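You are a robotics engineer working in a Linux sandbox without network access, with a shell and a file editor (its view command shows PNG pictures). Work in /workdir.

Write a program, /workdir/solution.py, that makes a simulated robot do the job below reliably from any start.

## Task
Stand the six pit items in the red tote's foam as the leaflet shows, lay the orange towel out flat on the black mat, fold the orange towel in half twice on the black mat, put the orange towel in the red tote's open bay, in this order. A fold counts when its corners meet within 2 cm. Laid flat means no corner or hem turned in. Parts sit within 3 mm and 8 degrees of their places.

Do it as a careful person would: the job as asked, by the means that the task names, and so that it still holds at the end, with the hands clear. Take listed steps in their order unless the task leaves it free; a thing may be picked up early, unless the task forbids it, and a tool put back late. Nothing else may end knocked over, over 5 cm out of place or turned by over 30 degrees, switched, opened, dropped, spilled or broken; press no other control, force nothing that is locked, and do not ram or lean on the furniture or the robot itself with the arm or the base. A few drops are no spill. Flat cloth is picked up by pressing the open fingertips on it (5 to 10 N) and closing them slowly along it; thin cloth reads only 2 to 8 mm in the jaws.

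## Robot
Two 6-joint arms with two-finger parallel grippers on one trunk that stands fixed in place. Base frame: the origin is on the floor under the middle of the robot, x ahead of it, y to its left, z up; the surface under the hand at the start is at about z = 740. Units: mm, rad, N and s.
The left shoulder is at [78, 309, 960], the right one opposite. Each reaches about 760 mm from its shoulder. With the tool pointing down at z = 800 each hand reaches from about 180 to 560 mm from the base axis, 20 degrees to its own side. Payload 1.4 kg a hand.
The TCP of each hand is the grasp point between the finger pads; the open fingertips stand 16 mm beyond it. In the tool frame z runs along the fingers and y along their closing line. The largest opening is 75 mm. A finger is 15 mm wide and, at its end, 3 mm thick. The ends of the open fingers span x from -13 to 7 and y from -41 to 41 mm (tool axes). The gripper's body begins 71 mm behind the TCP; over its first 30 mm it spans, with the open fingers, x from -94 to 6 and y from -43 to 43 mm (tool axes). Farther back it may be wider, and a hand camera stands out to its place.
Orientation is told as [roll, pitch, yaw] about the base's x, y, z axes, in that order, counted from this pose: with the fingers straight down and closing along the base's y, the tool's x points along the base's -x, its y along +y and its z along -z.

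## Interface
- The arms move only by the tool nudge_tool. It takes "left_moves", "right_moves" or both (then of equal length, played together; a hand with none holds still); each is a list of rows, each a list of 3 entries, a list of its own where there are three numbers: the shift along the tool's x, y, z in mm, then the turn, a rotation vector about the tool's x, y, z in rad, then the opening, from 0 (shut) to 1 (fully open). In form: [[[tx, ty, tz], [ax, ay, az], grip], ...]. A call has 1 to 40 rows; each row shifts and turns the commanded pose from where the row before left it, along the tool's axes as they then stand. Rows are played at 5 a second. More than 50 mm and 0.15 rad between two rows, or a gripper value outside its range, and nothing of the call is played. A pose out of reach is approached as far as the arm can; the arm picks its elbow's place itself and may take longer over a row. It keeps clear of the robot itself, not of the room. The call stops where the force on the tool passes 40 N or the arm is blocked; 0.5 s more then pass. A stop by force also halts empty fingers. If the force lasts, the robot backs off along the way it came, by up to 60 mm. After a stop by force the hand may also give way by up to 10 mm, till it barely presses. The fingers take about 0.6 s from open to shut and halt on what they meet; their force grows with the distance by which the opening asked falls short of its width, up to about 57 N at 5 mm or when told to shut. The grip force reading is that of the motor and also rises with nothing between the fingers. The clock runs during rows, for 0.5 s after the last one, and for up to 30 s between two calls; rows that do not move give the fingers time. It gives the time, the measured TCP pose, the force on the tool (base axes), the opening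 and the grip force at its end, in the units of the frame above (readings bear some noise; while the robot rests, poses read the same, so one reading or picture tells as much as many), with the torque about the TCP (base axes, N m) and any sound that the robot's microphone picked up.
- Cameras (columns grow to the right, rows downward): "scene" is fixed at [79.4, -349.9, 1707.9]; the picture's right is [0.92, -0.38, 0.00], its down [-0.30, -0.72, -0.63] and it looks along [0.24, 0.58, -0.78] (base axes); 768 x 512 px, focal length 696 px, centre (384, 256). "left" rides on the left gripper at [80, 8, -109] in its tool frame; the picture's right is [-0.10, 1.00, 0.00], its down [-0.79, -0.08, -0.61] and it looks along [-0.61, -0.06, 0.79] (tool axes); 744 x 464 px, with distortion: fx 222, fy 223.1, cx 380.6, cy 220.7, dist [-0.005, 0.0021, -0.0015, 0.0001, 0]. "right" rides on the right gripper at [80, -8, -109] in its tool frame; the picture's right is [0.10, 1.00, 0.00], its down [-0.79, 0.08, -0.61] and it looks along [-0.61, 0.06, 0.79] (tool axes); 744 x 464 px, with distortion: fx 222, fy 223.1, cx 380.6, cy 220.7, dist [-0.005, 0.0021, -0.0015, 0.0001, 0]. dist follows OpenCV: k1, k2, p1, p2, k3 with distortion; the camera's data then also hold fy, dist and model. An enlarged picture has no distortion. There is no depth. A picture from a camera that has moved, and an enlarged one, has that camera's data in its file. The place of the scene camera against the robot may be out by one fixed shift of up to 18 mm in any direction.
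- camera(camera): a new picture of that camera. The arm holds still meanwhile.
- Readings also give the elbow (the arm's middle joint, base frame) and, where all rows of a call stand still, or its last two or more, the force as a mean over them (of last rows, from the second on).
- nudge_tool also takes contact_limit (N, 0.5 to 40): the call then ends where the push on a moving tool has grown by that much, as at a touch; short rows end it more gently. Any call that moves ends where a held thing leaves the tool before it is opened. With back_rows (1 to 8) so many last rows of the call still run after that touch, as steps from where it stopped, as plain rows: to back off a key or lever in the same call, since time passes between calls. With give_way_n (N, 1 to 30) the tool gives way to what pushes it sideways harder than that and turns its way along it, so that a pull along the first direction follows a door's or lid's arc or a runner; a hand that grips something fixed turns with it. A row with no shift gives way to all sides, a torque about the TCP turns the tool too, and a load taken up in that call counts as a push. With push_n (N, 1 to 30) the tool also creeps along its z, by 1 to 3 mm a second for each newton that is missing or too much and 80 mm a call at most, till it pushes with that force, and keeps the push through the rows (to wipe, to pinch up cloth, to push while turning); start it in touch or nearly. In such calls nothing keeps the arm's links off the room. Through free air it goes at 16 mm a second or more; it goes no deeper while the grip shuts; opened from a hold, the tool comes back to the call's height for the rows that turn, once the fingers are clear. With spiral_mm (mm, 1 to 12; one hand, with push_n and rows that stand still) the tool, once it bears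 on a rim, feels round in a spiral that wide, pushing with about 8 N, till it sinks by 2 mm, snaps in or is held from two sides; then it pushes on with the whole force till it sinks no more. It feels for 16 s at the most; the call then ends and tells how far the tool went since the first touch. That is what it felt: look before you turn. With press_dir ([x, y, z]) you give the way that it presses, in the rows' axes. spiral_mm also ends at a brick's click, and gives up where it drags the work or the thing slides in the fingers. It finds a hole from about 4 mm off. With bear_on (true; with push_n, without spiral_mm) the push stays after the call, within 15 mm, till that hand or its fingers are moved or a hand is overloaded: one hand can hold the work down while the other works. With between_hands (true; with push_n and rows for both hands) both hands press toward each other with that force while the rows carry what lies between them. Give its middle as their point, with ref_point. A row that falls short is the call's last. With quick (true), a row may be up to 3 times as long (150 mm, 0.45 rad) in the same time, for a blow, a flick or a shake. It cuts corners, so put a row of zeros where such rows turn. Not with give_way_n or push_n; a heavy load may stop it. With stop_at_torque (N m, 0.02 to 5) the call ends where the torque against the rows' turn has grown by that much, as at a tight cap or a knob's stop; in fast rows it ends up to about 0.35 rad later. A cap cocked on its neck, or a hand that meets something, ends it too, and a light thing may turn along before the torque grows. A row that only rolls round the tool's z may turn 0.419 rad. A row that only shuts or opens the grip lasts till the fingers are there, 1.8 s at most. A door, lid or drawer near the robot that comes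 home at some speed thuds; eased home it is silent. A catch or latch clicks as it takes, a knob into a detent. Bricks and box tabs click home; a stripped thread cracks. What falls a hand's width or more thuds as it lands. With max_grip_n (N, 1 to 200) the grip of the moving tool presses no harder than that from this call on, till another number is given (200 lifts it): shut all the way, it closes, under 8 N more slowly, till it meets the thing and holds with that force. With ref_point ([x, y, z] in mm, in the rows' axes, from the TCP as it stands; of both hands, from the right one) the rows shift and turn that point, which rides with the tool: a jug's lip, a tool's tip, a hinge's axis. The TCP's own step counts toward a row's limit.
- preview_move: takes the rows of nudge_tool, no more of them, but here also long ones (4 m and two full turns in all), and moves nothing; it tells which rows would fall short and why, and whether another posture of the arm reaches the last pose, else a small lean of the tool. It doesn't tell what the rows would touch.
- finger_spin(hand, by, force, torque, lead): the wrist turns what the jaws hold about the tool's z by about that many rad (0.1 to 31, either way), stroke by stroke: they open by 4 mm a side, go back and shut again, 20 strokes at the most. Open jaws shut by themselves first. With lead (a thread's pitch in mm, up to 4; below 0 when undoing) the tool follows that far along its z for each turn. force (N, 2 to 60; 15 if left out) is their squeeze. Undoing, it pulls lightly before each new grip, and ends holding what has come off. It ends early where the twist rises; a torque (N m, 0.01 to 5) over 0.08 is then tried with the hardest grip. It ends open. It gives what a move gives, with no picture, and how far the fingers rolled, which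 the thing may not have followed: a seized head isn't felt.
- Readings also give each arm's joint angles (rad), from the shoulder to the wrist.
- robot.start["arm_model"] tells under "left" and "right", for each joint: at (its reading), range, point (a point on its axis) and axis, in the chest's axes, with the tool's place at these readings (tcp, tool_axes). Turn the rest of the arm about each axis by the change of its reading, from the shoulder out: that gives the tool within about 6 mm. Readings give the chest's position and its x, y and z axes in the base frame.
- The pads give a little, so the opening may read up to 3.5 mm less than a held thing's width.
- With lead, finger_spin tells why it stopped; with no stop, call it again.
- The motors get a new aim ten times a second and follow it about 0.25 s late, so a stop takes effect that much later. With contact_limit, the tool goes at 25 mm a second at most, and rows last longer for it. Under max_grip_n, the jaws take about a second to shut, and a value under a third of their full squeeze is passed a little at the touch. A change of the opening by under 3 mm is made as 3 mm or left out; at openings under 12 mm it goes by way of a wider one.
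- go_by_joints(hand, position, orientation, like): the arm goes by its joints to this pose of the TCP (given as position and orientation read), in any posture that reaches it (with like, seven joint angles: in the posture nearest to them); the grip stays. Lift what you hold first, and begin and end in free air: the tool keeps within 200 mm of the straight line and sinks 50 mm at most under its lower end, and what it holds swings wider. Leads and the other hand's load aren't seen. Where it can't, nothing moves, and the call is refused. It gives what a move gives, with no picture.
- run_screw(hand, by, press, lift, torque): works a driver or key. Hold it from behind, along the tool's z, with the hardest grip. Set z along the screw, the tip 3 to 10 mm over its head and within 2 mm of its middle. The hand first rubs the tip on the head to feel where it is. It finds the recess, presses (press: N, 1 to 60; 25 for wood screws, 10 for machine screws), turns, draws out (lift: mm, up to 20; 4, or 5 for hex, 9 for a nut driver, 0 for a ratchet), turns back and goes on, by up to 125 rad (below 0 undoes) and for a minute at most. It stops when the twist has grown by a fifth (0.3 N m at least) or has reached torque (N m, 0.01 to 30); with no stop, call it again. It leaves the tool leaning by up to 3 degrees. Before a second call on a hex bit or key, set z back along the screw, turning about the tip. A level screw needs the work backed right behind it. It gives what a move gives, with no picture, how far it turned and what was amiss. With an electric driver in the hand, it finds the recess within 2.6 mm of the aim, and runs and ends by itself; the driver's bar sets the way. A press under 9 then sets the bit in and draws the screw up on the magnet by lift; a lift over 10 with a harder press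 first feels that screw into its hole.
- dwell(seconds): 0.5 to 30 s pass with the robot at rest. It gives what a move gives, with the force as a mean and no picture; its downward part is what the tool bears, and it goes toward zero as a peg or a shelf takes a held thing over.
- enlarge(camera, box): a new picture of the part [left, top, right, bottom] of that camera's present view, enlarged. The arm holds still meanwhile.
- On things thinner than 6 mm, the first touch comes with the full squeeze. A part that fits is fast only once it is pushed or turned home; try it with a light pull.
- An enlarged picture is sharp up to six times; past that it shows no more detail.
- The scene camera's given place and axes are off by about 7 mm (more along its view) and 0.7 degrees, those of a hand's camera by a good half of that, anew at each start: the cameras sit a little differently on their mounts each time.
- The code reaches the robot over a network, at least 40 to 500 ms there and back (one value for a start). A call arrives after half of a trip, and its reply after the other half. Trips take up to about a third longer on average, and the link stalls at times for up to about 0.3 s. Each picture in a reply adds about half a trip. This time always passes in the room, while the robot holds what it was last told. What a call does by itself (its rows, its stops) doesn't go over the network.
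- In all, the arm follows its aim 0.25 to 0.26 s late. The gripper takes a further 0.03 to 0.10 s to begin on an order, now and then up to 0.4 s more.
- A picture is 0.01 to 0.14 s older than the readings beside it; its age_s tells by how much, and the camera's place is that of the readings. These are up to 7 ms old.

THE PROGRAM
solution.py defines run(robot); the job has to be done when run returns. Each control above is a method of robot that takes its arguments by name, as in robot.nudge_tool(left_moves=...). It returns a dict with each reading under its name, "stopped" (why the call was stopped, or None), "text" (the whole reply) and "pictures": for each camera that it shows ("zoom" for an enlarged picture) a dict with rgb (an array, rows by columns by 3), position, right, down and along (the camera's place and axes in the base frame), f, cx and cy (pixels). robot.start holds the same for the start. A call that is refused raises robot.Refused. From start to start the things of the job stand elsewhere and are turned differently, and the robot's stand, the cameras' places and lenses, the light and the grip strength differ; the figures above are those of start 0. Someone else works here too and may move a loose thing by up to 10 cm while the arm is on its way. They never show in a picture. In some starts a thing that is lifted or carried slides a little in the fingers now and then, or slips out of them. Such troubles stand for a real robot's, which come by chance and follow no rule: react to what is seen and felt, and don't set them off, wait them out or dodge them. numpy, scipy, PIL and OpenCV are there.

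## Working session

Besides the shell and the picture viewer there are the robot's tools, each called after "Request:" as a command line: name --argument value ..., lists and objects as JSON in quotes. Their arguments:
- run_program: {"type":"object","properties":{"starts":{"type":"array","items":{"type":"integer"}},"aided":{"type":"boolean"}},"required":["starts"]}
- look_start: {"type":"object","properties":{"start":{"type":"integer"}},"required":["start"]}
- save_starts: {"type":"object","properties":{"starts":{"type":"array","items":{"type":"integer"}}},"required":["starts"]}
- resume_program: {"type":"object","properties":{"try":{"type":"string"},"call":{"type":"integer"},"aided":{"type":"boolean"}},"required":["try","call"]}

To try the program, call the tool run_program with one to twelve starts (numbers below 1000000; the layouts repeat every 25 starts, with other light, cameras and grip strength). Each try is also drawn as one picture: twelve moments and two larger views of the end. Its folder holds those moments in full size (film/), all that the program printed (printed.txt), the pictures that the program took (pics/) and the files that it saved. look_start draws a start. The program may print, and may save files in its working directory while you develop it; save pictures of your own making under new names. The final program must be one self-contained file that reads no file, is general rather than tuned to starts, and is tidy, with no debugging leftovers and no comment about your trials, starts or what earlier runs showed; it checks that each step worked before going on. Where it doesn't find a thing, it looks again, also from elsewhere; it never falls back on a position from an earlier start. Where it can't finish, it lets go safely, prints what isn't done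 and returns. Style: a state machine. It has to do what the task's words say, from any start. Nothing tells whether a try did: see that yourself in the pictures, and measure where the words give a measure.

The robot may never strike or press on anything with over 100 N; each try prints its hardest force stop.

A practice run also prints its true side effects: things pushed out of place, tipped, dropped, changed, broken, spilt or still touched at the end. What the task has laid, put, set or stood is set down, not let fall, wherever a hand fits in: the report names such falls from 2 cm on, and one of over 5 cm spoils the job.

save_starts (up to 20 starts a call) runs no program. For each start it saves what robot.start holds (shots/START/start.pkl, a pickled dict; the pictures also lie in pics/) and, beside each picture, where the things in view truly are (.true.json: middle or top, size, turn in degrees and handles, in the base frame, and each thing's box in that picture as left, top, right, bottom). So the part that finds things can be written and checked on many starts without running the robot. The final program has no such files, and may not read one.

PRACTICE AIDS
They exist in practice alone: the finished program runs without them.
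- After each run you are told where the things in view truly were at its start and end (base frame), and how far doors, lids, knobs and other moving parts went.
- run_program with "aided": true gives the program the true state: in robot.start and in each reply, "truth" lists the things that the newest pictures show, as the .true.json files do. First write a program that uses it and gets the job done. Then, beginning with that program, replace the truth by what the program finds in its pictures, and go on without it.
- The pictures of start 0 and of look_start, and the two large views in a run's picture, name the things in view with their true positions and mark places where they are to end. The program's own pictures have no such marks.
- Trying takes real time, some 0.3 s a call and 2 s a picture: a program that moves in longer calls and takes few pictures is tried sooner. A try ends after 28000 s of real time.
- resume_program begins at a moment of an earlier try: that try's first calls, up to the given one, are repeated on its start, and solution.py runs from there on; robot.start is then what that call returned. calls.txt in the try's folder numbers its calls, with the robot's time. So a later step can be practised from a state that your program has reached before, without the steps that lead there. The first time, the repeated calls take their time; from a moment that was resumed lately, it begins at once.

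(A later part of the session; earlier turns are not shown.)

View /tmp/m.png

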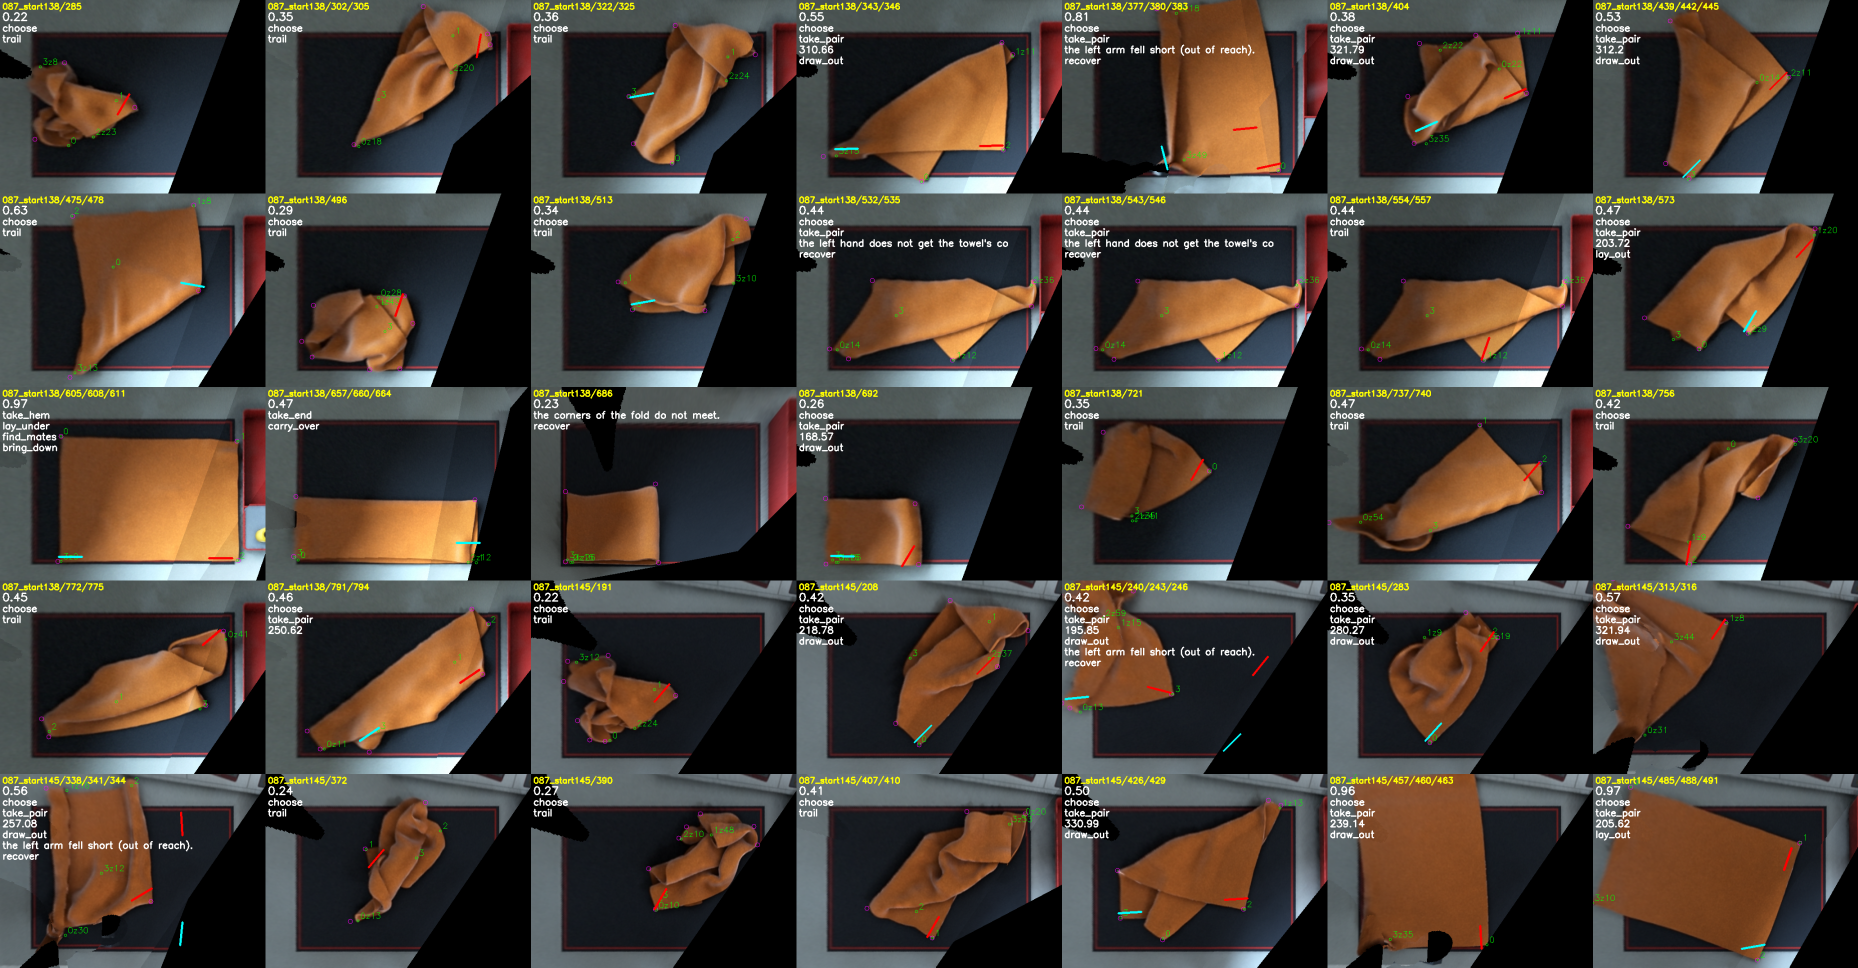

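```bash
cd /workdir; ls; ls dev | head -100; wc -l dev/src/*.py src/*.py 2>/dev/null
```

```text
dev
old
pics
runs
shots
solution.py
src
start0
L
T
V
X
__pycache__
base.py
build.py
bundle0.py
c_data.py
c_show.py
corn.pkl
crop.py
e1.py
e10.py
e11.py
e12.py
e13.py
e14.py
e15.py
e16.py
e2.py
e20.py
e3.py
e4.py
e5.py
e6.py
e7.py
e8.py
e9.py
e_.py
ed.py
errm.py
fing.py
full.py
fx.py
geo0.py
h_.py
harness.py
hist.py
itrace.py
kin0.py
lib.py
mont.py
off.py
pk.py
plot.py
room.py
rounds.py
seg.py
seq.py
show.py
summ.py
t1.py
t_.py
t_ch2.py
t_coarse.py
t_col.py
t_f2.py
t_find.py
t_flip.py
t_heap.py
t_hem.py
t_hull.py
t_item.py
t_land.py
t_lay.py
t_lay2.py
t_lean.py
t_lean2.py
t_left.py
t_moved.py
t_or.py
t_plan.py
t_rel.py
t_seam.py
t_seat.py
t_seat2.py
t_seat3.py
t_seat4.py
t_shape.py
t_shape2.py
t_sm.py
t_sm2.py
t_sp.py
t_stat.py
t_x.py
top.py
trk.pkl
trk0.py
trk2.pkl
ttrace.py
tw.py
    20 src/00_head.py
   181 src/10_arm.py
   179 src/20_picture.py
   306 src/25_station.py
   483 src/30_rig.py
   231 src/35_finding.py
   444 src/40_items.py
   438 src/45_cloth.py
   236 src/50_towel.py
   196 src/55_folding.py
    62 src/90_main.py
  2776 total
```

```bash
cd /workdir; cat src/00_head.py src/10_arm.py src/30_rig.py
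```

```text
"""Packs the pit kit: six items into the tote's foam, then the towel, flattened and folded twice.

Lengths are in mm, angles in rad. The world frame lies on the middle of the mat's top: x across the
mat toward the leaflet, y along it away from the tote, z up. The readings of the arms are off by
degrees, so every picture is matched against the mat's red line, the tote and the fingers, and a
Kalman filter learns from this where the hands and cameras truly are.
"""
import itertools
from collections import Counter
from contextlib import suppress
from dataclasses import dataclass, replace

import cv2
import numpy as np
from scipy.ndimage import gaussian_filter1d, maximum_filter1d
from scipy.spatial.transform import Rotation


class StepFailed(Exception):
    """A step did not work; the state machine decides whether to try it again."""
# ---------------------------------------------------------------- poses and the arms' geometry

HANDS = ("left", "right")
SIDE = {"left": 1, "right": -1}
OTHER = {"left": "right", "right": "left"}
FULL_OPENING = 75.0
FINGERTIP = 16.0
UP = np.array([0.0, 0.0, 1.0])
TOOL_DOWN = np.diag([-1.0, 1.0, -1.0])
UPPER_ARM, FOREARM, WRIST_LINK = 264.0, np.array([-60.0, 0.0, 245.0]), 74.0
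WRIST_TO_TCP = np.array([44.0, 0.0, 166.3])
ELBOW_STRAIGHT = np.arctan2(60, 245)
JOINT_LOW = np.array([-2.583, -1.536, ELBOW_STRAIGHT + 0.2, -1.536, 0.3, -2.059])
JOINT_HIGH = np.array([3.019, 2.059, 2.8, 1.536, 2.84, 2.059])
JOINT_STIFFNESS = np.array([80.0, 80, 80, 10, 10, 10])      # N m for each rad


def turn_about(axis, angle):
    """Rotation matrices about one coordinate axis; the angle may be an array."""
    angle = np.asarray(angle, float)
    i, j = (axis + 1) % 3, (axis + 2) % 3
    turn = np.zeros(angle.shape + (3, 3))
    turn[..., axis, axis] = 1
    turn[..., i, i] = turn[..., j, j] = np.cos(angle)
    turn[..., j, i] = np.sin(angle)
    turn[..., i, j] = -np.sin(angle)
    return turn


def from_rotvec(vector):
    return Rotation.from_rotvec(vector).as_matrix()


def to_rotvec(matrix):
    return Rotation.from_matrix(matrix).as_rotvec()


def wrap(angle):
    return (angle + np.pi) % (2 * np.pi) - np.pi


def length(vectors):
    return np.linalg.norm(vectors, axis=-1)


def unit(vectors):
    return vectors / (np.linalg.norm(vectors, axis=-1, keepdims=True) + 1e-9)


def heading(vector):
    return np.arctan2(vector[..., 1], vector[..., 0])


def at_height(points, z):
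    points = np.asarray(points, float)
    return np.stack(np.broadcast_arrays(points[..., 0], points[..., 1], z), -1)


def pose(place, turn=np.eye(3)):
    """4x4 poses from places and rotation matrices, broadcast against each other."""
    place = np.asarray(place, float)
    out = np.zeros(np.broadcast_shapes(place.shape[:-1], turn.shape[:-2]) + (4, 4))
    out[..., :3, :3], out[..., :3, 3], out[..., 3, 3] = turn, place, 1
    return out


def flat_pose(x, y, yaw, z=0.0):
    return pose(np.stack(np.broadcast_arrays(x, y, z), -1), turn_about(2, yaw))


def inverse(frame):
    return np.linalg.inv(frame)


def carry(frame, points):
    """Points (rows) given in a frame, or in each of many frames, told outside it."""
    return points @ np.swapaxes(frame[..., :3, :3], -1, -2) + frame[..., None, :3, 3]


def shifted(frame, by):
    return pose(frame[..., :3, 3] + by, frame[..., :3, :3])


def twisted(frame, twist):
    """The frame turned about its own origin by twist[:3] and shifted by twist[3:6]."""
    return pose(frame[:3, 3] + twist[3:6], from_rotvec(twist[:3]) @ frame[:3, :3])


def twist_between(a, b):
    return np.r_[to_rotvec(b[:3, :3] @ a[:3, :3].T), b[:3, 3] - a[:3, 3]]


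def tool_turn(azimuth, lean, roll=0.0):
    """Fingers down with the camera behind them, leaning out toward the azimuth, then rolled."""
    return turn_about(2, azimuth) @ turn_about(1, -np.asarray(lean)) @ TOOL_DOWN @ turn_about(2, roll)


def arm_root(hand):
    return np.array([60.0, 300.0 * SIDE[hand], 960.0])


def link_frames(hand, q):
    """Base-frame poses of the six links and the tool; q may hold many postures."""
    s = SIDE[hand]
    q = np.moveaxis(q, -1, 0)
    steps = [pose(arm_root(hand), turn_about(2, -s * q[0])),
             pose([20, 0, 0], turn_about(1, q[1])),
             pose([0, 0, UPPER_ARM], turn_about(1, q[2])),
             pose(FOREARM, turn_about(1, q[3])),
             pose([0, 0, WRIST_LINK], turn_about(0, s * (np.pi / 2 - q[4]))),
             pose([0, 0, 0], turn_about(2, -s * q[5])),
             pose(WRIST_TO_TCP)]
    return list(itertools.accumulate(steps, np.matmul))


def solve_joints(hand, tool):
    """Joint angles for base-frame tool poses, and how far they stay from the joints' ends."""
    s = SIDE[hand]
    wrist = tool[..., :3, 3] - tool[..., :3, :3] @ WRIST_TO_TCP - arm_root(hand)
    azimuth = heading(wrist)
    turn = turn_about(2, -azimuth) @ tool[..., :3, :3]
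    pitch = np.arctan2(turn[..., 0, 2], turn[..., 2, 2])
    out = length(wrist[..., :2]) - 20 - WRIST_LINK * np.sin(pitch)
    up = wrist[..., 2] - WRIST_LINK * np.cos(pitch)
    fore = length(FOREARM)
    cosine = (out ** 2 + up ** 2 - UPPER_ARM ** 2 - fore ** 2) / (2 * UPPER_ARM * fore)
    bend = np.arccos(np.clip(cosine, -1, 1))
    shoulder = np.arctan2(out, up) - np.arctan2(fore * np.sin(bend), UPPER_ARM + fore * np.cos(bend))
    elbow = bend + ELBOW_STRAIGHT
    q = np.stack([-s * azimuth, shoulder, elbow, wrap(pitch - shoulder - elbow),
                  np.pi / 2 + s * np.arcsin(np.clip(turn[..., 1, 2], -1, 1)),
                  -s * np.arctan2(turn[..., 1, 0], turn[..., 1, 1])], -1)
    margin = np.minimum(q - JOINT_LOW, JOINT_HIGH - q).min(-1) - np.maximum(cosine - 1, 0)
    return q, np.minimum(margin, shoulder_gap(hand, tool) / 100)


def pressing_aims(hand, tool, forces):
    """Base-frame aims at which the soft joints press the fingertips straight down where they are."""
    q = solve_joints(hand, tool)[0]
    heights = carry(link_frames(hand, q + 1e-3 * np.eye(7, 6))[6], FINGERTIP * UP[None])[:, 0, 2]
    return link_frames(hand, q - np.outer(forces, heights[:6] - heights[6]) / JOINT_STIFFNESS)[6]


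def shoulder_gap(hand, tool):
    """The room between the hand's camera and its own shoulder, for base-frame tool poses."""
    return length((carry(tool, np.array([[88.0, 0, -120]]))[..., 0, :] - arm_root(hand))[..., :2]) - 62


def camera_mount(hand):
    s = SIDE[hand]
    return pose([80.1, 7.8 * s, -109.4], turn_about(2, np.pi / 2 + 0.0974 * s) @ turn_about(0, -0.6589))


# Sections of a finger: tool z, x of its front, x of its back, thickness.
FINGER_SECTIONS = [(16, 3.5, -6.3, 1.5), (11, 6.5, -11, 2), (0, 6.5, -21, 4), (-15, 6.5, -35, 6.6),
                   (-30, 6.5, -49, 13), (-46, 6.5, -62, 20), (-66, 6.5, -72, 24)]
BODY_CORNERS = np.array([*itertools.product(np.linspace(6, -94, 6), np.linspace(-45, 45, 5), [-68]),
                         *itertools.product((6, -44, -94), (-45, 0, 45), [-101])])
HAND_BALLS = np.array([(-44, 0, -125, 36), (-44, 0, -170, 40), (88, 0, -120, 20), (50, 0, -140, 12),
                       (15, 0, -140, 12)], float)


def finger_points(opening, side):
    return np.array([(x, side * (opening / 2 + y), z) for z, front, back, thick in FINGER_SECTIONS
                     for x in (front, (front + back) / 2, back) for y in (0, thick)])


def hand_balls(opening):
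    """Points and radii, in the tool frame, that stand for the gripper and its camera."""
    points = np.vstack([finger_points(opening, 1), finger_points(opening, -1), BODY_CORNERS])
    return np.vstack([points, HAND_BALLS[:, :3]]), np.r_[np.clip(-points[:, 2] / 14, 0, 5), HAND_BALLS[:, 3] + 5]


def arm_balls(hand, q):
    """Base-frame points and radii that stand for the arm from its shoulder to its wrist."""
    frames = link_frames(hand, q)
    share = np.linspace(0, 1, 6)[:, None]
    points = np.concatenate([carry(frames[1], share * [0, 0, UPPER_ARM]),
                             carry(frames[2], share * [0, 0, FOREARM[2]] + [FOREARM[0], 0, 0]),
                             carry(frames[3], np.array([(-45.0, 0, 30), (-60.0, 0, WRIST_LINK)]))], -2)
    return points, np.full(points.shape[-2], 45.0)
# ---------------------------------------------------------------- moving and looking

NEVER = 1e3
NO_LAYER = 0.8


@dataclass
class Block:
    """An upright obstacle: the pose of its foot, its radius or half sides, and its height."""
    frame: np.ndarray
    half: tuple
    height: float
    hollow: bool = False

    @property
    def top(self):
        return self.frame[2, 3] + self.height

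    def across(self, points):
        """Level distance from the obstacle's side."""
        local = (points - self.frame[:3, 3]) @ self.frame[:3, :2]
        if len(self.half) == 1:
            return length(local) - self.half[0]
        across = corner_distance(abs(local[..., 0]) - self.half[0], abs(local[..., 1]) - self.half[1])
        return abs(across + 1.5) - 1.5 if self.hollow else across

    def corners(self, spacing=10):
        foot = outline(self.half, spacing)[0]
        return carry(self.frame, np.vstack([at_height(foot, 0.0), at_height(foot, self.height)]))


@dataclass
class Heap:
    """An upright obstacle over a convex outline that runs anticlockwise."""
    foot: np.ndarray
    top: float

    def across(self, points):
        outward = unit(np.roll(self.foot, -1, 0) - self.foot)[:, ::-1] * [1, -1]
        return (points[..., :2] @ outward.T - np.sum(self.foot * outward, 1)).max(-1)

    def corners(self):
        return np.vstack([at_height(self.foot, 0.0), at_height(self.foot, self.top / 2)])


def corner_distance(a, b):
    """Signed distance from a right-angled corner, given those from its two sides."""
    return np.hypot(np.maximum(a, 0), np.maximum(b, 0)) + np.minimum(np.maximum(a, b), 0)


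def room_distance(points):
    """Distance to what stands round the mat: sill, window, leaflet, and the next table's things."""
    x, y, z = np.moveaxis(points, -1, 0)
    sill = np.maximum(320 - y, z - 140)
    window = 385 - y
    leaflet = np.maximum(np.maximum(0.9 * (172 + 0.45 * z - x), y - 40), z - 270)
    next_table = np.maximum(y + 565, z - 80)
    return np.minimum(np.minimum(sill, window), np.minimum(leaflet, next_table))


def between(a, b, speed, turn_speed=0.12):
    """Poses on the straight way from a to b, one for each row."""
    twist = twist_between(a, b)
    count = int(np.ceil(max(length(twist[3:]) / speed, length(twist[:3]) / turn_speed, 1)))
    return [twisted(a, twist * (i + 1) / count) for i in range(count)]


class Rig:
    """The robot, moved and read in the world frame."""

    def __init__(self, robot):
        self.robot = robot
        self.readings = dict(robot.start)
        self.aim = {hand: self.read(hand) for hand in HANDS}
        self.opening = {hand: min(self.width(hand), FULL_OPENING) for hand in HANDS}
        self.calibration = None
        self.blocks = {}
        self.filled = set()
        self.load = dict.fromkeys(HANDS)
        self.pressed = set()
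        self.lenses = {}

    def call(self, control, **arguments):
        try:
            reply = getattr(self.robot, control)(**arguments)
        except self.robot.Refused as refusal:
            raise StepFailed(f"{control} was refused: {refusal}") from refusal
        self.readings.update(reply)
        return reply

    def read(self, hand):
        turn = Rotation.from_euler("xyz", self.readings[hand + "_orientation"]).as_matrix()
        return pose(self.readings[hand + "_position"], turn @ TOOL_DOWN)

    def joints(self, hand):
        return np.delete(self.readings[hand + "_joint angles"], 2)

    def width(self, hand):
        return self.readings[hand + "_gripper_width"]

    def tool(self, hand):
        return self.calibration.true_pose(hand, self.read(hand), self.joints(hand))

    def root(self, hand):
        return carry(self.calibration.base, arm_root(hand)[None])[0]

    def solve(self, hand, tools):
        return solve_joints(hand, inverse(self.calibration.base) @ tools)

    def hand_points(self, hand, opening=None):
        """Tool-frame points and radii of the hand as it is, with its load, or of the bare hand at an opening."""
        points, radii = hand_balls(self.width(hand) if opening is None else opening)
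        if self.load[hand] is None or opening is not None:
            return points, radii
        return np.vstack([points, self.load[hand]]), np.r_[radii, np.zeros(len(self.load[hand]))]

    def body(self, hand, q, opening=None):
        """World points and radii of the whole arm and of what it holds."""
        arm, arm_radii = arm_balls(hand, q)
        points, radii = self.hand_points(hand, opening)
        points = np.concatenate([carry(link_frames(hand, q)[6], points), arm], -2)
        return carry(self.calibration.base, points), np.r_[radii, arm_radii]

    def bulk(self, hand, q):
        """A few large balls round the arm, for keeping the two arms apart."""
        arm, radii = arm_balls(hand, q)
        balls = np.vstack([HAND_BALLS, [(-5, 0, -5, 25), (-25, 35, -55, 40), (-25, -35, -55, 40), (-60, 0, -85, 55)]])
        frames = link_frames(hand, q)
        joints = [carry(frames[0], -np.outer((0, 60), UP)), carry(frames[1], UPPER_ARM * UP[None])]
        points = np.concatenate([carry(frames[6], balls[:, :3]), *joints, arm], -2)
        return carry(self.calibration.base, points), np.r_[balls[:, 3], 65, 65, 80, radii]

    def arms_apart(self, hand, q, other_q):
        (a, a_radii), (b, b_radii) = self.bulk(hand, q), self.bulk(OTHER[hand], other_q)
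        return (length(a[..., :, None, :] - b[..., None, :, :]) - a_radii[:, None] - b_radii).min((-1, -2))

    def crowding(self, hand, q):
        """What it costs to come near the other arm while that holds something and cannot make way."""
        return 0.1 * np.maximum(60 - self.arms_apart(hand, q, self.joints(OTHER[hand])), 0) * self.holds(OTHER[hand])

    def pocket(self, item):
        return self.calibration.tote @ flat_pose(*item.middle, 0, POCKET_FLOOR)

    def obstacles(self):
        base, tote = self.calibration.base, self.calibration.tote
        return {"trunk": Block(base @ pose([45, 0, 790]), (132, 442), 67),
                "mast": Block(base @ pose([-30, 0, 850]), (60,), 1000),
                "rim": Block(tote, tuple(TOTE_HALF), RIM_TOP, hollow=True),
                "foam": Block(tote @ flat_pose(*FOAM_MIDDLE, 0), tuple(FOAM_HALF), FOAM_TOP), **self.blocks}

    def distance(self, points, spare=()):
        """Distance from points to the nearest obstacle that is not spared."""
        nearest = room_distance(points)
        if "table" not in spare:
            nearest = np.minimum(nearest, points[..., 2])
        for name, block in self.obstacles().items():
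            if name not in spare:
                nearest = np.minimum(nearest, corner_distance(block.across(points), points[..., 2] - block.top))
        return nearest

    def pose_costs(self, hand, tools, opening, spare=()):
        """How awkward each tool pose is for working on the table; NEVER or more where it cannot be taken."""
< truncated lines 364-427 >
...      """Takes one hand straight to a world pose, at so many mm a row."""
        way = between(self.aim[hand], self.calibration.reading_for(hand, goal), speed)
        return self.play({hand: way}, None if opening is None else {hand: opening}, **options)

    def shift(self, hand, by, speed=20, **options):
        """Shifts the hand's aim by a world vector."""
        goal = shifted(self.aim[hand], np.asarray(by) @ self.calibration.base[:3, :3])
        return self.play({hand: between(self.aim[hand], goal, speed)}, **options)

    def lower(self, hand, goal, limit=12):
        """Takes a hand down to a world pose, keeping its present lag; tells whether it met something. The joints'
        friction may stop it too, so it goes on more gently for as long as it gets ahead."""
        left = np.inf
        for force in [limit] + [limit / 2] * 7:
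            miss = twist_between(self.read(hand), self.calibration.reading_for(hand, goal))
            if length(miss[3:]) > left - 4:
                break
            left = length(miss[3:])
            if not self.play({hand: between(self.aim[hand], twisted(self.aim[hand], miss), 5)}, contact_limit=force):
                return False
        return True

    def lift(self, hand, by, speed=12):
        """Raises a hand until it truly has risen, however deep its aim lay."""
        top = self.tool(hand)[2, 3] + by
        for _ in range(5):
            self.shift(hand, (top - self.tool(hand)[2, 3]) * UP, speed)
            if self.tool(hand)[2, 3] > top - by / 3:
                break
        self.hang_free(hand)

    def settle(self, hand, goal, within=0.6, tries=5):
        """Works the soft, sticky joints up to a nearby pose."""
        for _ in range(tries):
            miss = twist_between(self.read(hand), self.calibration.reading_for(hand, goal))
            if length(miss[3:] * [1, 1, 0.6]) < within and length(miss[:3]) < 0.02:
                return
            aim = twisted(self.aim[hand], miss * np.repeat([0.5, 0.9], 3))
            self.play({hand: between(self.aim[hand], aim, 10) + [aim]})

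    def grip(self, hand, opening, rows=1, **options):
        widths = np.linspace(min(self.width(hand), FULL_OPENING), opening, rows + 1)[1:]
        return self.play({hand: [self.aim[hand]] * rows}, {hand: widths}, **options)

    def holds(self, hand):
        return self.load[hand] is not None and self.width(hand) > NO_LAYER

    def let_go(self, hand):
        """Sets down what the hand holds, opens the fingers, wide for cloth, and, if the hand is low, raises it."""
        if self.holds(hand):
            self.lower(hand, shifted(self.tool(hand), -self.tool(hand)[2, 3] * UP), limit=9)
        self.load[hand] = None
        if self.opening[hand] < 1:
            self.grip(hand, self.width(hand) + (16 if self.width(hand) > 10 else 50), rows=3)
        height = self.tool(hand)[2, 3]
        if height < 95:
            self.lift(hand, 115 - height, speed=20)

    def route(self, hand, goal_q, spare=()):
        """Postures on a clear way through the joints' space."""
        start, other_q = self.joints(hand), self.joints(OTHER[hand])
        share = np.linspace(0, 1, 25)[:, None]
        straight = start + share * (goal_q - start)
        rng = np.random.default_rng(0)

        def room(q):
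            return np.min([self.clearance(hand, q, spare), self.arms_apart(hand, q, other_q),
                           shoulder_gap(hand, link_frames(hand, q)[6])], 0)

        ends = room(np.array([start, goal_q]))
        need = np.minimum(25, np.minimum(ends[0] - 1 + 120 * share[:, 0], ends[1] - 1 + 120 * share[::-1, 0]))
        bow, shape = np.zeros((2, 6)), np.sin(np.pi * share * [1, 2])
        for size, count in ((0, 1), (0.2, 60), (0.3, 80), (0.3, 80), (0.2, 80)):
            bows = bow + size * rng.normal(size=(count, 2, 6)) * [[1], [0.4]] * [0.5, 1, 1, 1, 0.5, 0.3]
            bows[0] = bow
            ways = np.clip(straight + shape @ bows, np.minimum(JOINT_LOW + 0.02, straight),
                           np.maximum(JOINT_HIGH - 0.02, straight))
            lack = np.maximum(need - room(ways), 0)
            best = np.argmin(lack.sum(1) + 3 * length(bows.reshape(count, -1)))
            bow = bows[best]
            if lack[best].max() < 1:
                return ways[best]
        if (room(ways[best]) < np.minimum(need, 8)).any():
            raise StepFailed(f"the {hand} arm has no clear way")
        return ways[best]

    def travel(self, hand, goal, opening=None, spare=(), speed=45):
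        """Takes one hand through free air to a world pose."""
        self.hang_free(hand)
        goal_q, margin = solve_joints(hand, self.calibration.reading_for(hand, goal))
        if margin < -0.25:
            raise StepFailed(f"the {hand} arm does not reach")
        way = self.route(hand, np.clip(goal_q, JOINT_LOW + 0.01, JOINT_HIGH - 0.01), spare)
        self.pass_through({hand: link_frames(hand, way[1:])[6]}, speed, opening)

    def glide(self, hand, goal, gap=15, speed=15):
        """Carries a load level and low, round or over what is in the way, so that it cannot fall far."""
        self.hang_free(hand)
        start, share = self.tool(hand), np.linspace(0, 1, 40)[:, None]
        turn = goal[:3, :3] @ start[:3, :3].T
        yaw = np.arctan2(turn[1, 0] - turn[0, 1], turn[0, 0] + turn[1, 1])
        tilts = from_rotvec(share * to_rotvec(turn_about(2, -yaw) @ turn)) @ start[:3, :3]
        turns = turn_about(2, share.T * [[yaw], [yaw - np.copysign(2 * np.pi, yaw)]]) @ tilts
        bows = np.random.default_rng(0).normal(size=(60, 2, 2)) * np.linspace(0, 90, 60)[:, None, None] * [[1], [0.5]]
        places = start[:3, 3] + share * (goal - start)[:3, 3] + at_height(np.sin(np.pi * share * [1, 2]) @ bows, 0.0)
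        tools = pose(places[:, None], turns).reshape(-1, len(share), 4, 4)
        points, radii = self.hand_points(hand)
        points = carry(tools, points)
        ground = np.zeros(points.shape[:-1])
        for block in self.obstacles().values():
            beside = block.across(points) - radii
            neared = (beside < np.maximum(beside[:, [0, -1]].min(1, keepdims=True) - 2, 3)).any(1, keepdims=True)
            ground = np.maximum(ground, (block.top + 5) * (neared & (beside < 22)))
        lift = maximum_filter1d(np.maximum(ground + radii + gap - points[..., 2], 0).max(-1), 3)
        tools[..., 2, 3] += lift
        q, margin = self.solve(hand, tools)
        room = np.minimum((room_distance(points + lift[..., None, None] * UP) - radii).min(-1),
                          self.arms_apart(hand, q, self.joints(OTHER[hand])))
        bad = (margin < np.minimum(0.15, margin[:, [0, -1]].min(1, keepdims=True) - 0.01).clip(0.02))
        bad |= (room < min(gap, room[:, [0, -1]].min() - 1))
        cost = np.sum(length(np.diff(tools[..., :3, 3], axis=1)) * (20 + lift[:, 1:]), 1) + 1e7 * bad.any(1)
        if cost.min() >= 1e7:
            return self.travel(hand, shifted(goal, 25 * UP), speed=speed)
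        self.pass_through({hand: [self.calibration.reading_for(hand, tool) for tool in tools[cost.argmin()]]}, speed)

    def pass_through(self, marks, speed, opening=None, slack=35):
        """Plays equally long chains of base-frame aims, one for each hand, at an even pace."""
        marks = {hand: [self.aim[hand], *way] for hand, way in marks.items()}
        steps = {hand: np.array([twist_between(a, b) for a, b in zip(way, way[1:])]) for hand, way in marks.items()}
        quick = bool(speed >= 50)
        pace = np.max([np.maximum(length(way[:, 3:]) / speed, length(way[:, :3]) / (0.4 if quick else 0.135))
                       for way in steps.values()], 0)
        time = np.r_[0, np.cumsum(pace + 1e-6)]
        rows = np.interp(np.linspace(0, time[-1], int(np.ceil(time[-1])) + 1)[1:-1], time, np.arange(len(time)))
        aims = {hand: [twisted(way[int(row)], steps[hand][int(row)] * (row % 1)) for row in rows] + way[-1:] * 2
                for hand, way in marks.items()}
        stopped = self.play(aims, None if opening is None else dict.fromkeys(marks, opening), quick=quick)
        for hand, way in marks.items():
            if stopped or length(self.read(hand)[:3, 3] - way[-1][:3, 3]) > slack:
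                raise StepFailed(f"the {hand} arm fell short ({stopped or 'out of reach'})")

    def rest_pose(self, hand):
        """A raised pose near the arm's own shoulder that is clear of the room and of the work."""
        swings = np.radians(np.arange(-50, 80, 10))
        q = np.tile([0, -0.55, 2.15, 1.2, np.pi / 2, 0], (len(swings), 1))
        q[:, 0] = -swings
        merit = np.minimum(self.clearance(hand, q), 50) - 10 * abs(swings - 0.45)
        return self.calibration.base @ link_frames(hand, q[merit.argmax()])[6]

    def rest(self, hand):
        goal = self.rest_pose(hand)
        if length(goal[:3, 3] - self.tool(hand)[:3, 3]) > 60:
            self.travel(hand, goal)

    def calibrate(self, pictures):
        """Starts the calibration from pictures of the present moment; tells whether they show the station."""
        mat = find_mat(pictures)
        if mat is None:
            return False

        def agreement(order):
            self.calibration = Calibration(mat, pictures[0].stated[:3, 2])
            for picture in order:
                if picture.camera != "scene":
                    self.calibration.see_fingers(picture, self.width(picture.camera))
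                self.register(picture)
            return sum(picture.merit for picture in order)

        merit = agreement(max((pictures[i:] + pictures[:i] for i in range(len(pictures))), key=agreement))
        self.calibration.settled = True
        return merit > 60

    def register(self, picture):
        """Finds the picture's true pose, with the robot's own parts masked out."""
        hand = picture.camera
        picture.hidden[:] = 0
        arm = () if hand == "scene" else (self.read(hand), self.joints(hand))
        picture.frame, _ = self.calibration.camera_frame(picture, *(arm or (None, None)))
        for other in HANDS:
            tool = self.tool(other)
            parts = [finger_points(self.width(other), side) for side in (1, -1)] + [BODY_CORNERS]
            if other == hand:
                parts = [piece for finger in parts[:2] for piece in (finger[:24], finger[18:])] + parts[2:]
                parts.append(np.array(list(itertools.product((-14, -44), (-32, 32), (-100, -175))), float))
            else:
                picture.hide_balls(*self.body(other, self.joints(other)))
            for points in parts:
                if other == hand or picture.depth(carry(tool, points)).min() > 30:
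                    picture.hide_hull(carry(tool, points), 1.0 if other == hand else 6)
        trunk = self.obstacles()["trunk"].corners(spacing=20)
        if (picture.depth(trunk) > 20).any():
            picture.hide_hull(trunk[picture.depth(trunk) > 20], 0)
        by_robot = picture.hidden.copy()
        loads = [carry(self.tool(other), load) for other, load in self.load.items() if load is not None]
        for points in loads + [block.corners() for name, block in self.blocks.items() if name != "towel"]:
            if len(points) and picture.depth(points).min() > 20:
                picture.hide_hull(points, 2)
        picture.covered = cv2.dilate(picture.hidden, np.ones((9, 9)))
        picture.orange = towel_pixels(picture)
        picture.hidden[cv2.dilate(cv2.erode(picture.orange, np.ones((5, 5))), np.ones((9, 9))) > 0.5] = 255
        self.calibration.see_station(picture, *arm, filled=self.filled)
        self.blocks.update({name: block_of(ITEMS[name], self.pocket(ITEMS[name])) for name in self.filled})
        picture.hidden = by_robot
        add_bleached(picture)
        return picture

    def snapshot(self, camera):
        self.lenses[camera] = self.call("camera", camera=camera)["pictures"][camera]
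        return Picture(self.lenses[camera], camera)

    def look(self, camera, around=None, margin=15):
        """A registered picture; enlarged round the given world points, if any."""
        if around is None or camera == "scene":
            lens = self.register(self.snapshot(camera))
            if around is None:
                return lens
        else:
            lens = Picture(self.lenses[camera], camera)
            lens.frame, _ = self.calibration.camera_frame(lens, self.read(camera), self.joints(camera))
        pixels = np.clip(lens.project(around), 0, lens.size)
        low, high = pixels.min(0) - margin, pixels.max(0) + margin
        size = lens.size * np.clip(((high - low) / lens.size).max(), 1 / 5.5, 0.97)
        corner = np.clip((low + high - size) / 2, 0, lens.size - size)
        reply = self.call("enlarge", camera=camera, box=np.r_[corner, corner + size].astype(int).tolist())
        return self.register(Picture(reply["pictures"]["zoom"], camera))

    def viewpoint(self, hand, target, distance, steep=1.0, gaze=0.3):
        """A clear tool pose whose camera sees the target, ahead of the fingertips, from high above."""
        azimuth, lean, roll, far, ahead = (grid.ravel() for grid in np.meshgrid(
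            heading(target - self.root(hand)) + np.radians([-30, -15, 0, 15, 30]), np.radians(np.arange(-18, 80, 8)),
            [0.0], distance * np.array([0.85, 1, 1.2, 1.5]), np.radians([12, 18, 24, 30])))
        turn = tool_turn(azimuth, lean, roll)
        sight = np.column_stack([-np.sin(ahead), 0 * ahead, np.cos(ahead)]) * far[:, None]
        tools = pose(target - np.einsum("nij,nj->ni", turn, sight + camera_mount(hand)[:3, 3]), turn)
        q, margin = self.solve(hand, tools)
        cost = (steep * abs(lean + ahead) + abs(np.log(far / distance)) + 1.5 * abs(ahead - gaze)
                + 0.2 * abs(q[:, 5]) + 20 * np.maximum(0.1 - margin, 0)
                + 0.1 * np.maximum(35 - self.clearance(hand, q), 0) + self.crowding(hand, q))
        return tools[cost.argmin()]

    def nearest_hand(self, place):
        return min(HANDS, key=lambda hand: length(self.root(hand) - place))

    def lookouts(self):
        """Hands and the places that they look at in a search, nearest to where a hand is first."""
        targets = at_height(np.array([(0, -110), (-10, -390), (0, 130), (-130, -230), (130, -230)]), 0.0)
        pairs = [(hand, target) for hand in HANDS for target in targets if length(self.root(hand) - target) < 800]
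        return sorted(pairs, key=lambda pair: length(self.tool(pair[0])[:3, 3] - pair[1]))

    def make_way(self, hand, goal):
        """Rests the other arm if it is free and near this hand's way to the goal."""
        way = np.linspace(self.joints(hand), self.solve(hand, goal)[0], 8)
        if not self.holds(OTHER[hand]) and self.arms_apart(hand, way, self.joints(OTHER[hand])).min() < 70:
            self.rest(OTHER[hand])

    def go(self, hand, goal, **options):
        self.make_way(hand, goal)
        self.travel(hand, goal, **options)
```

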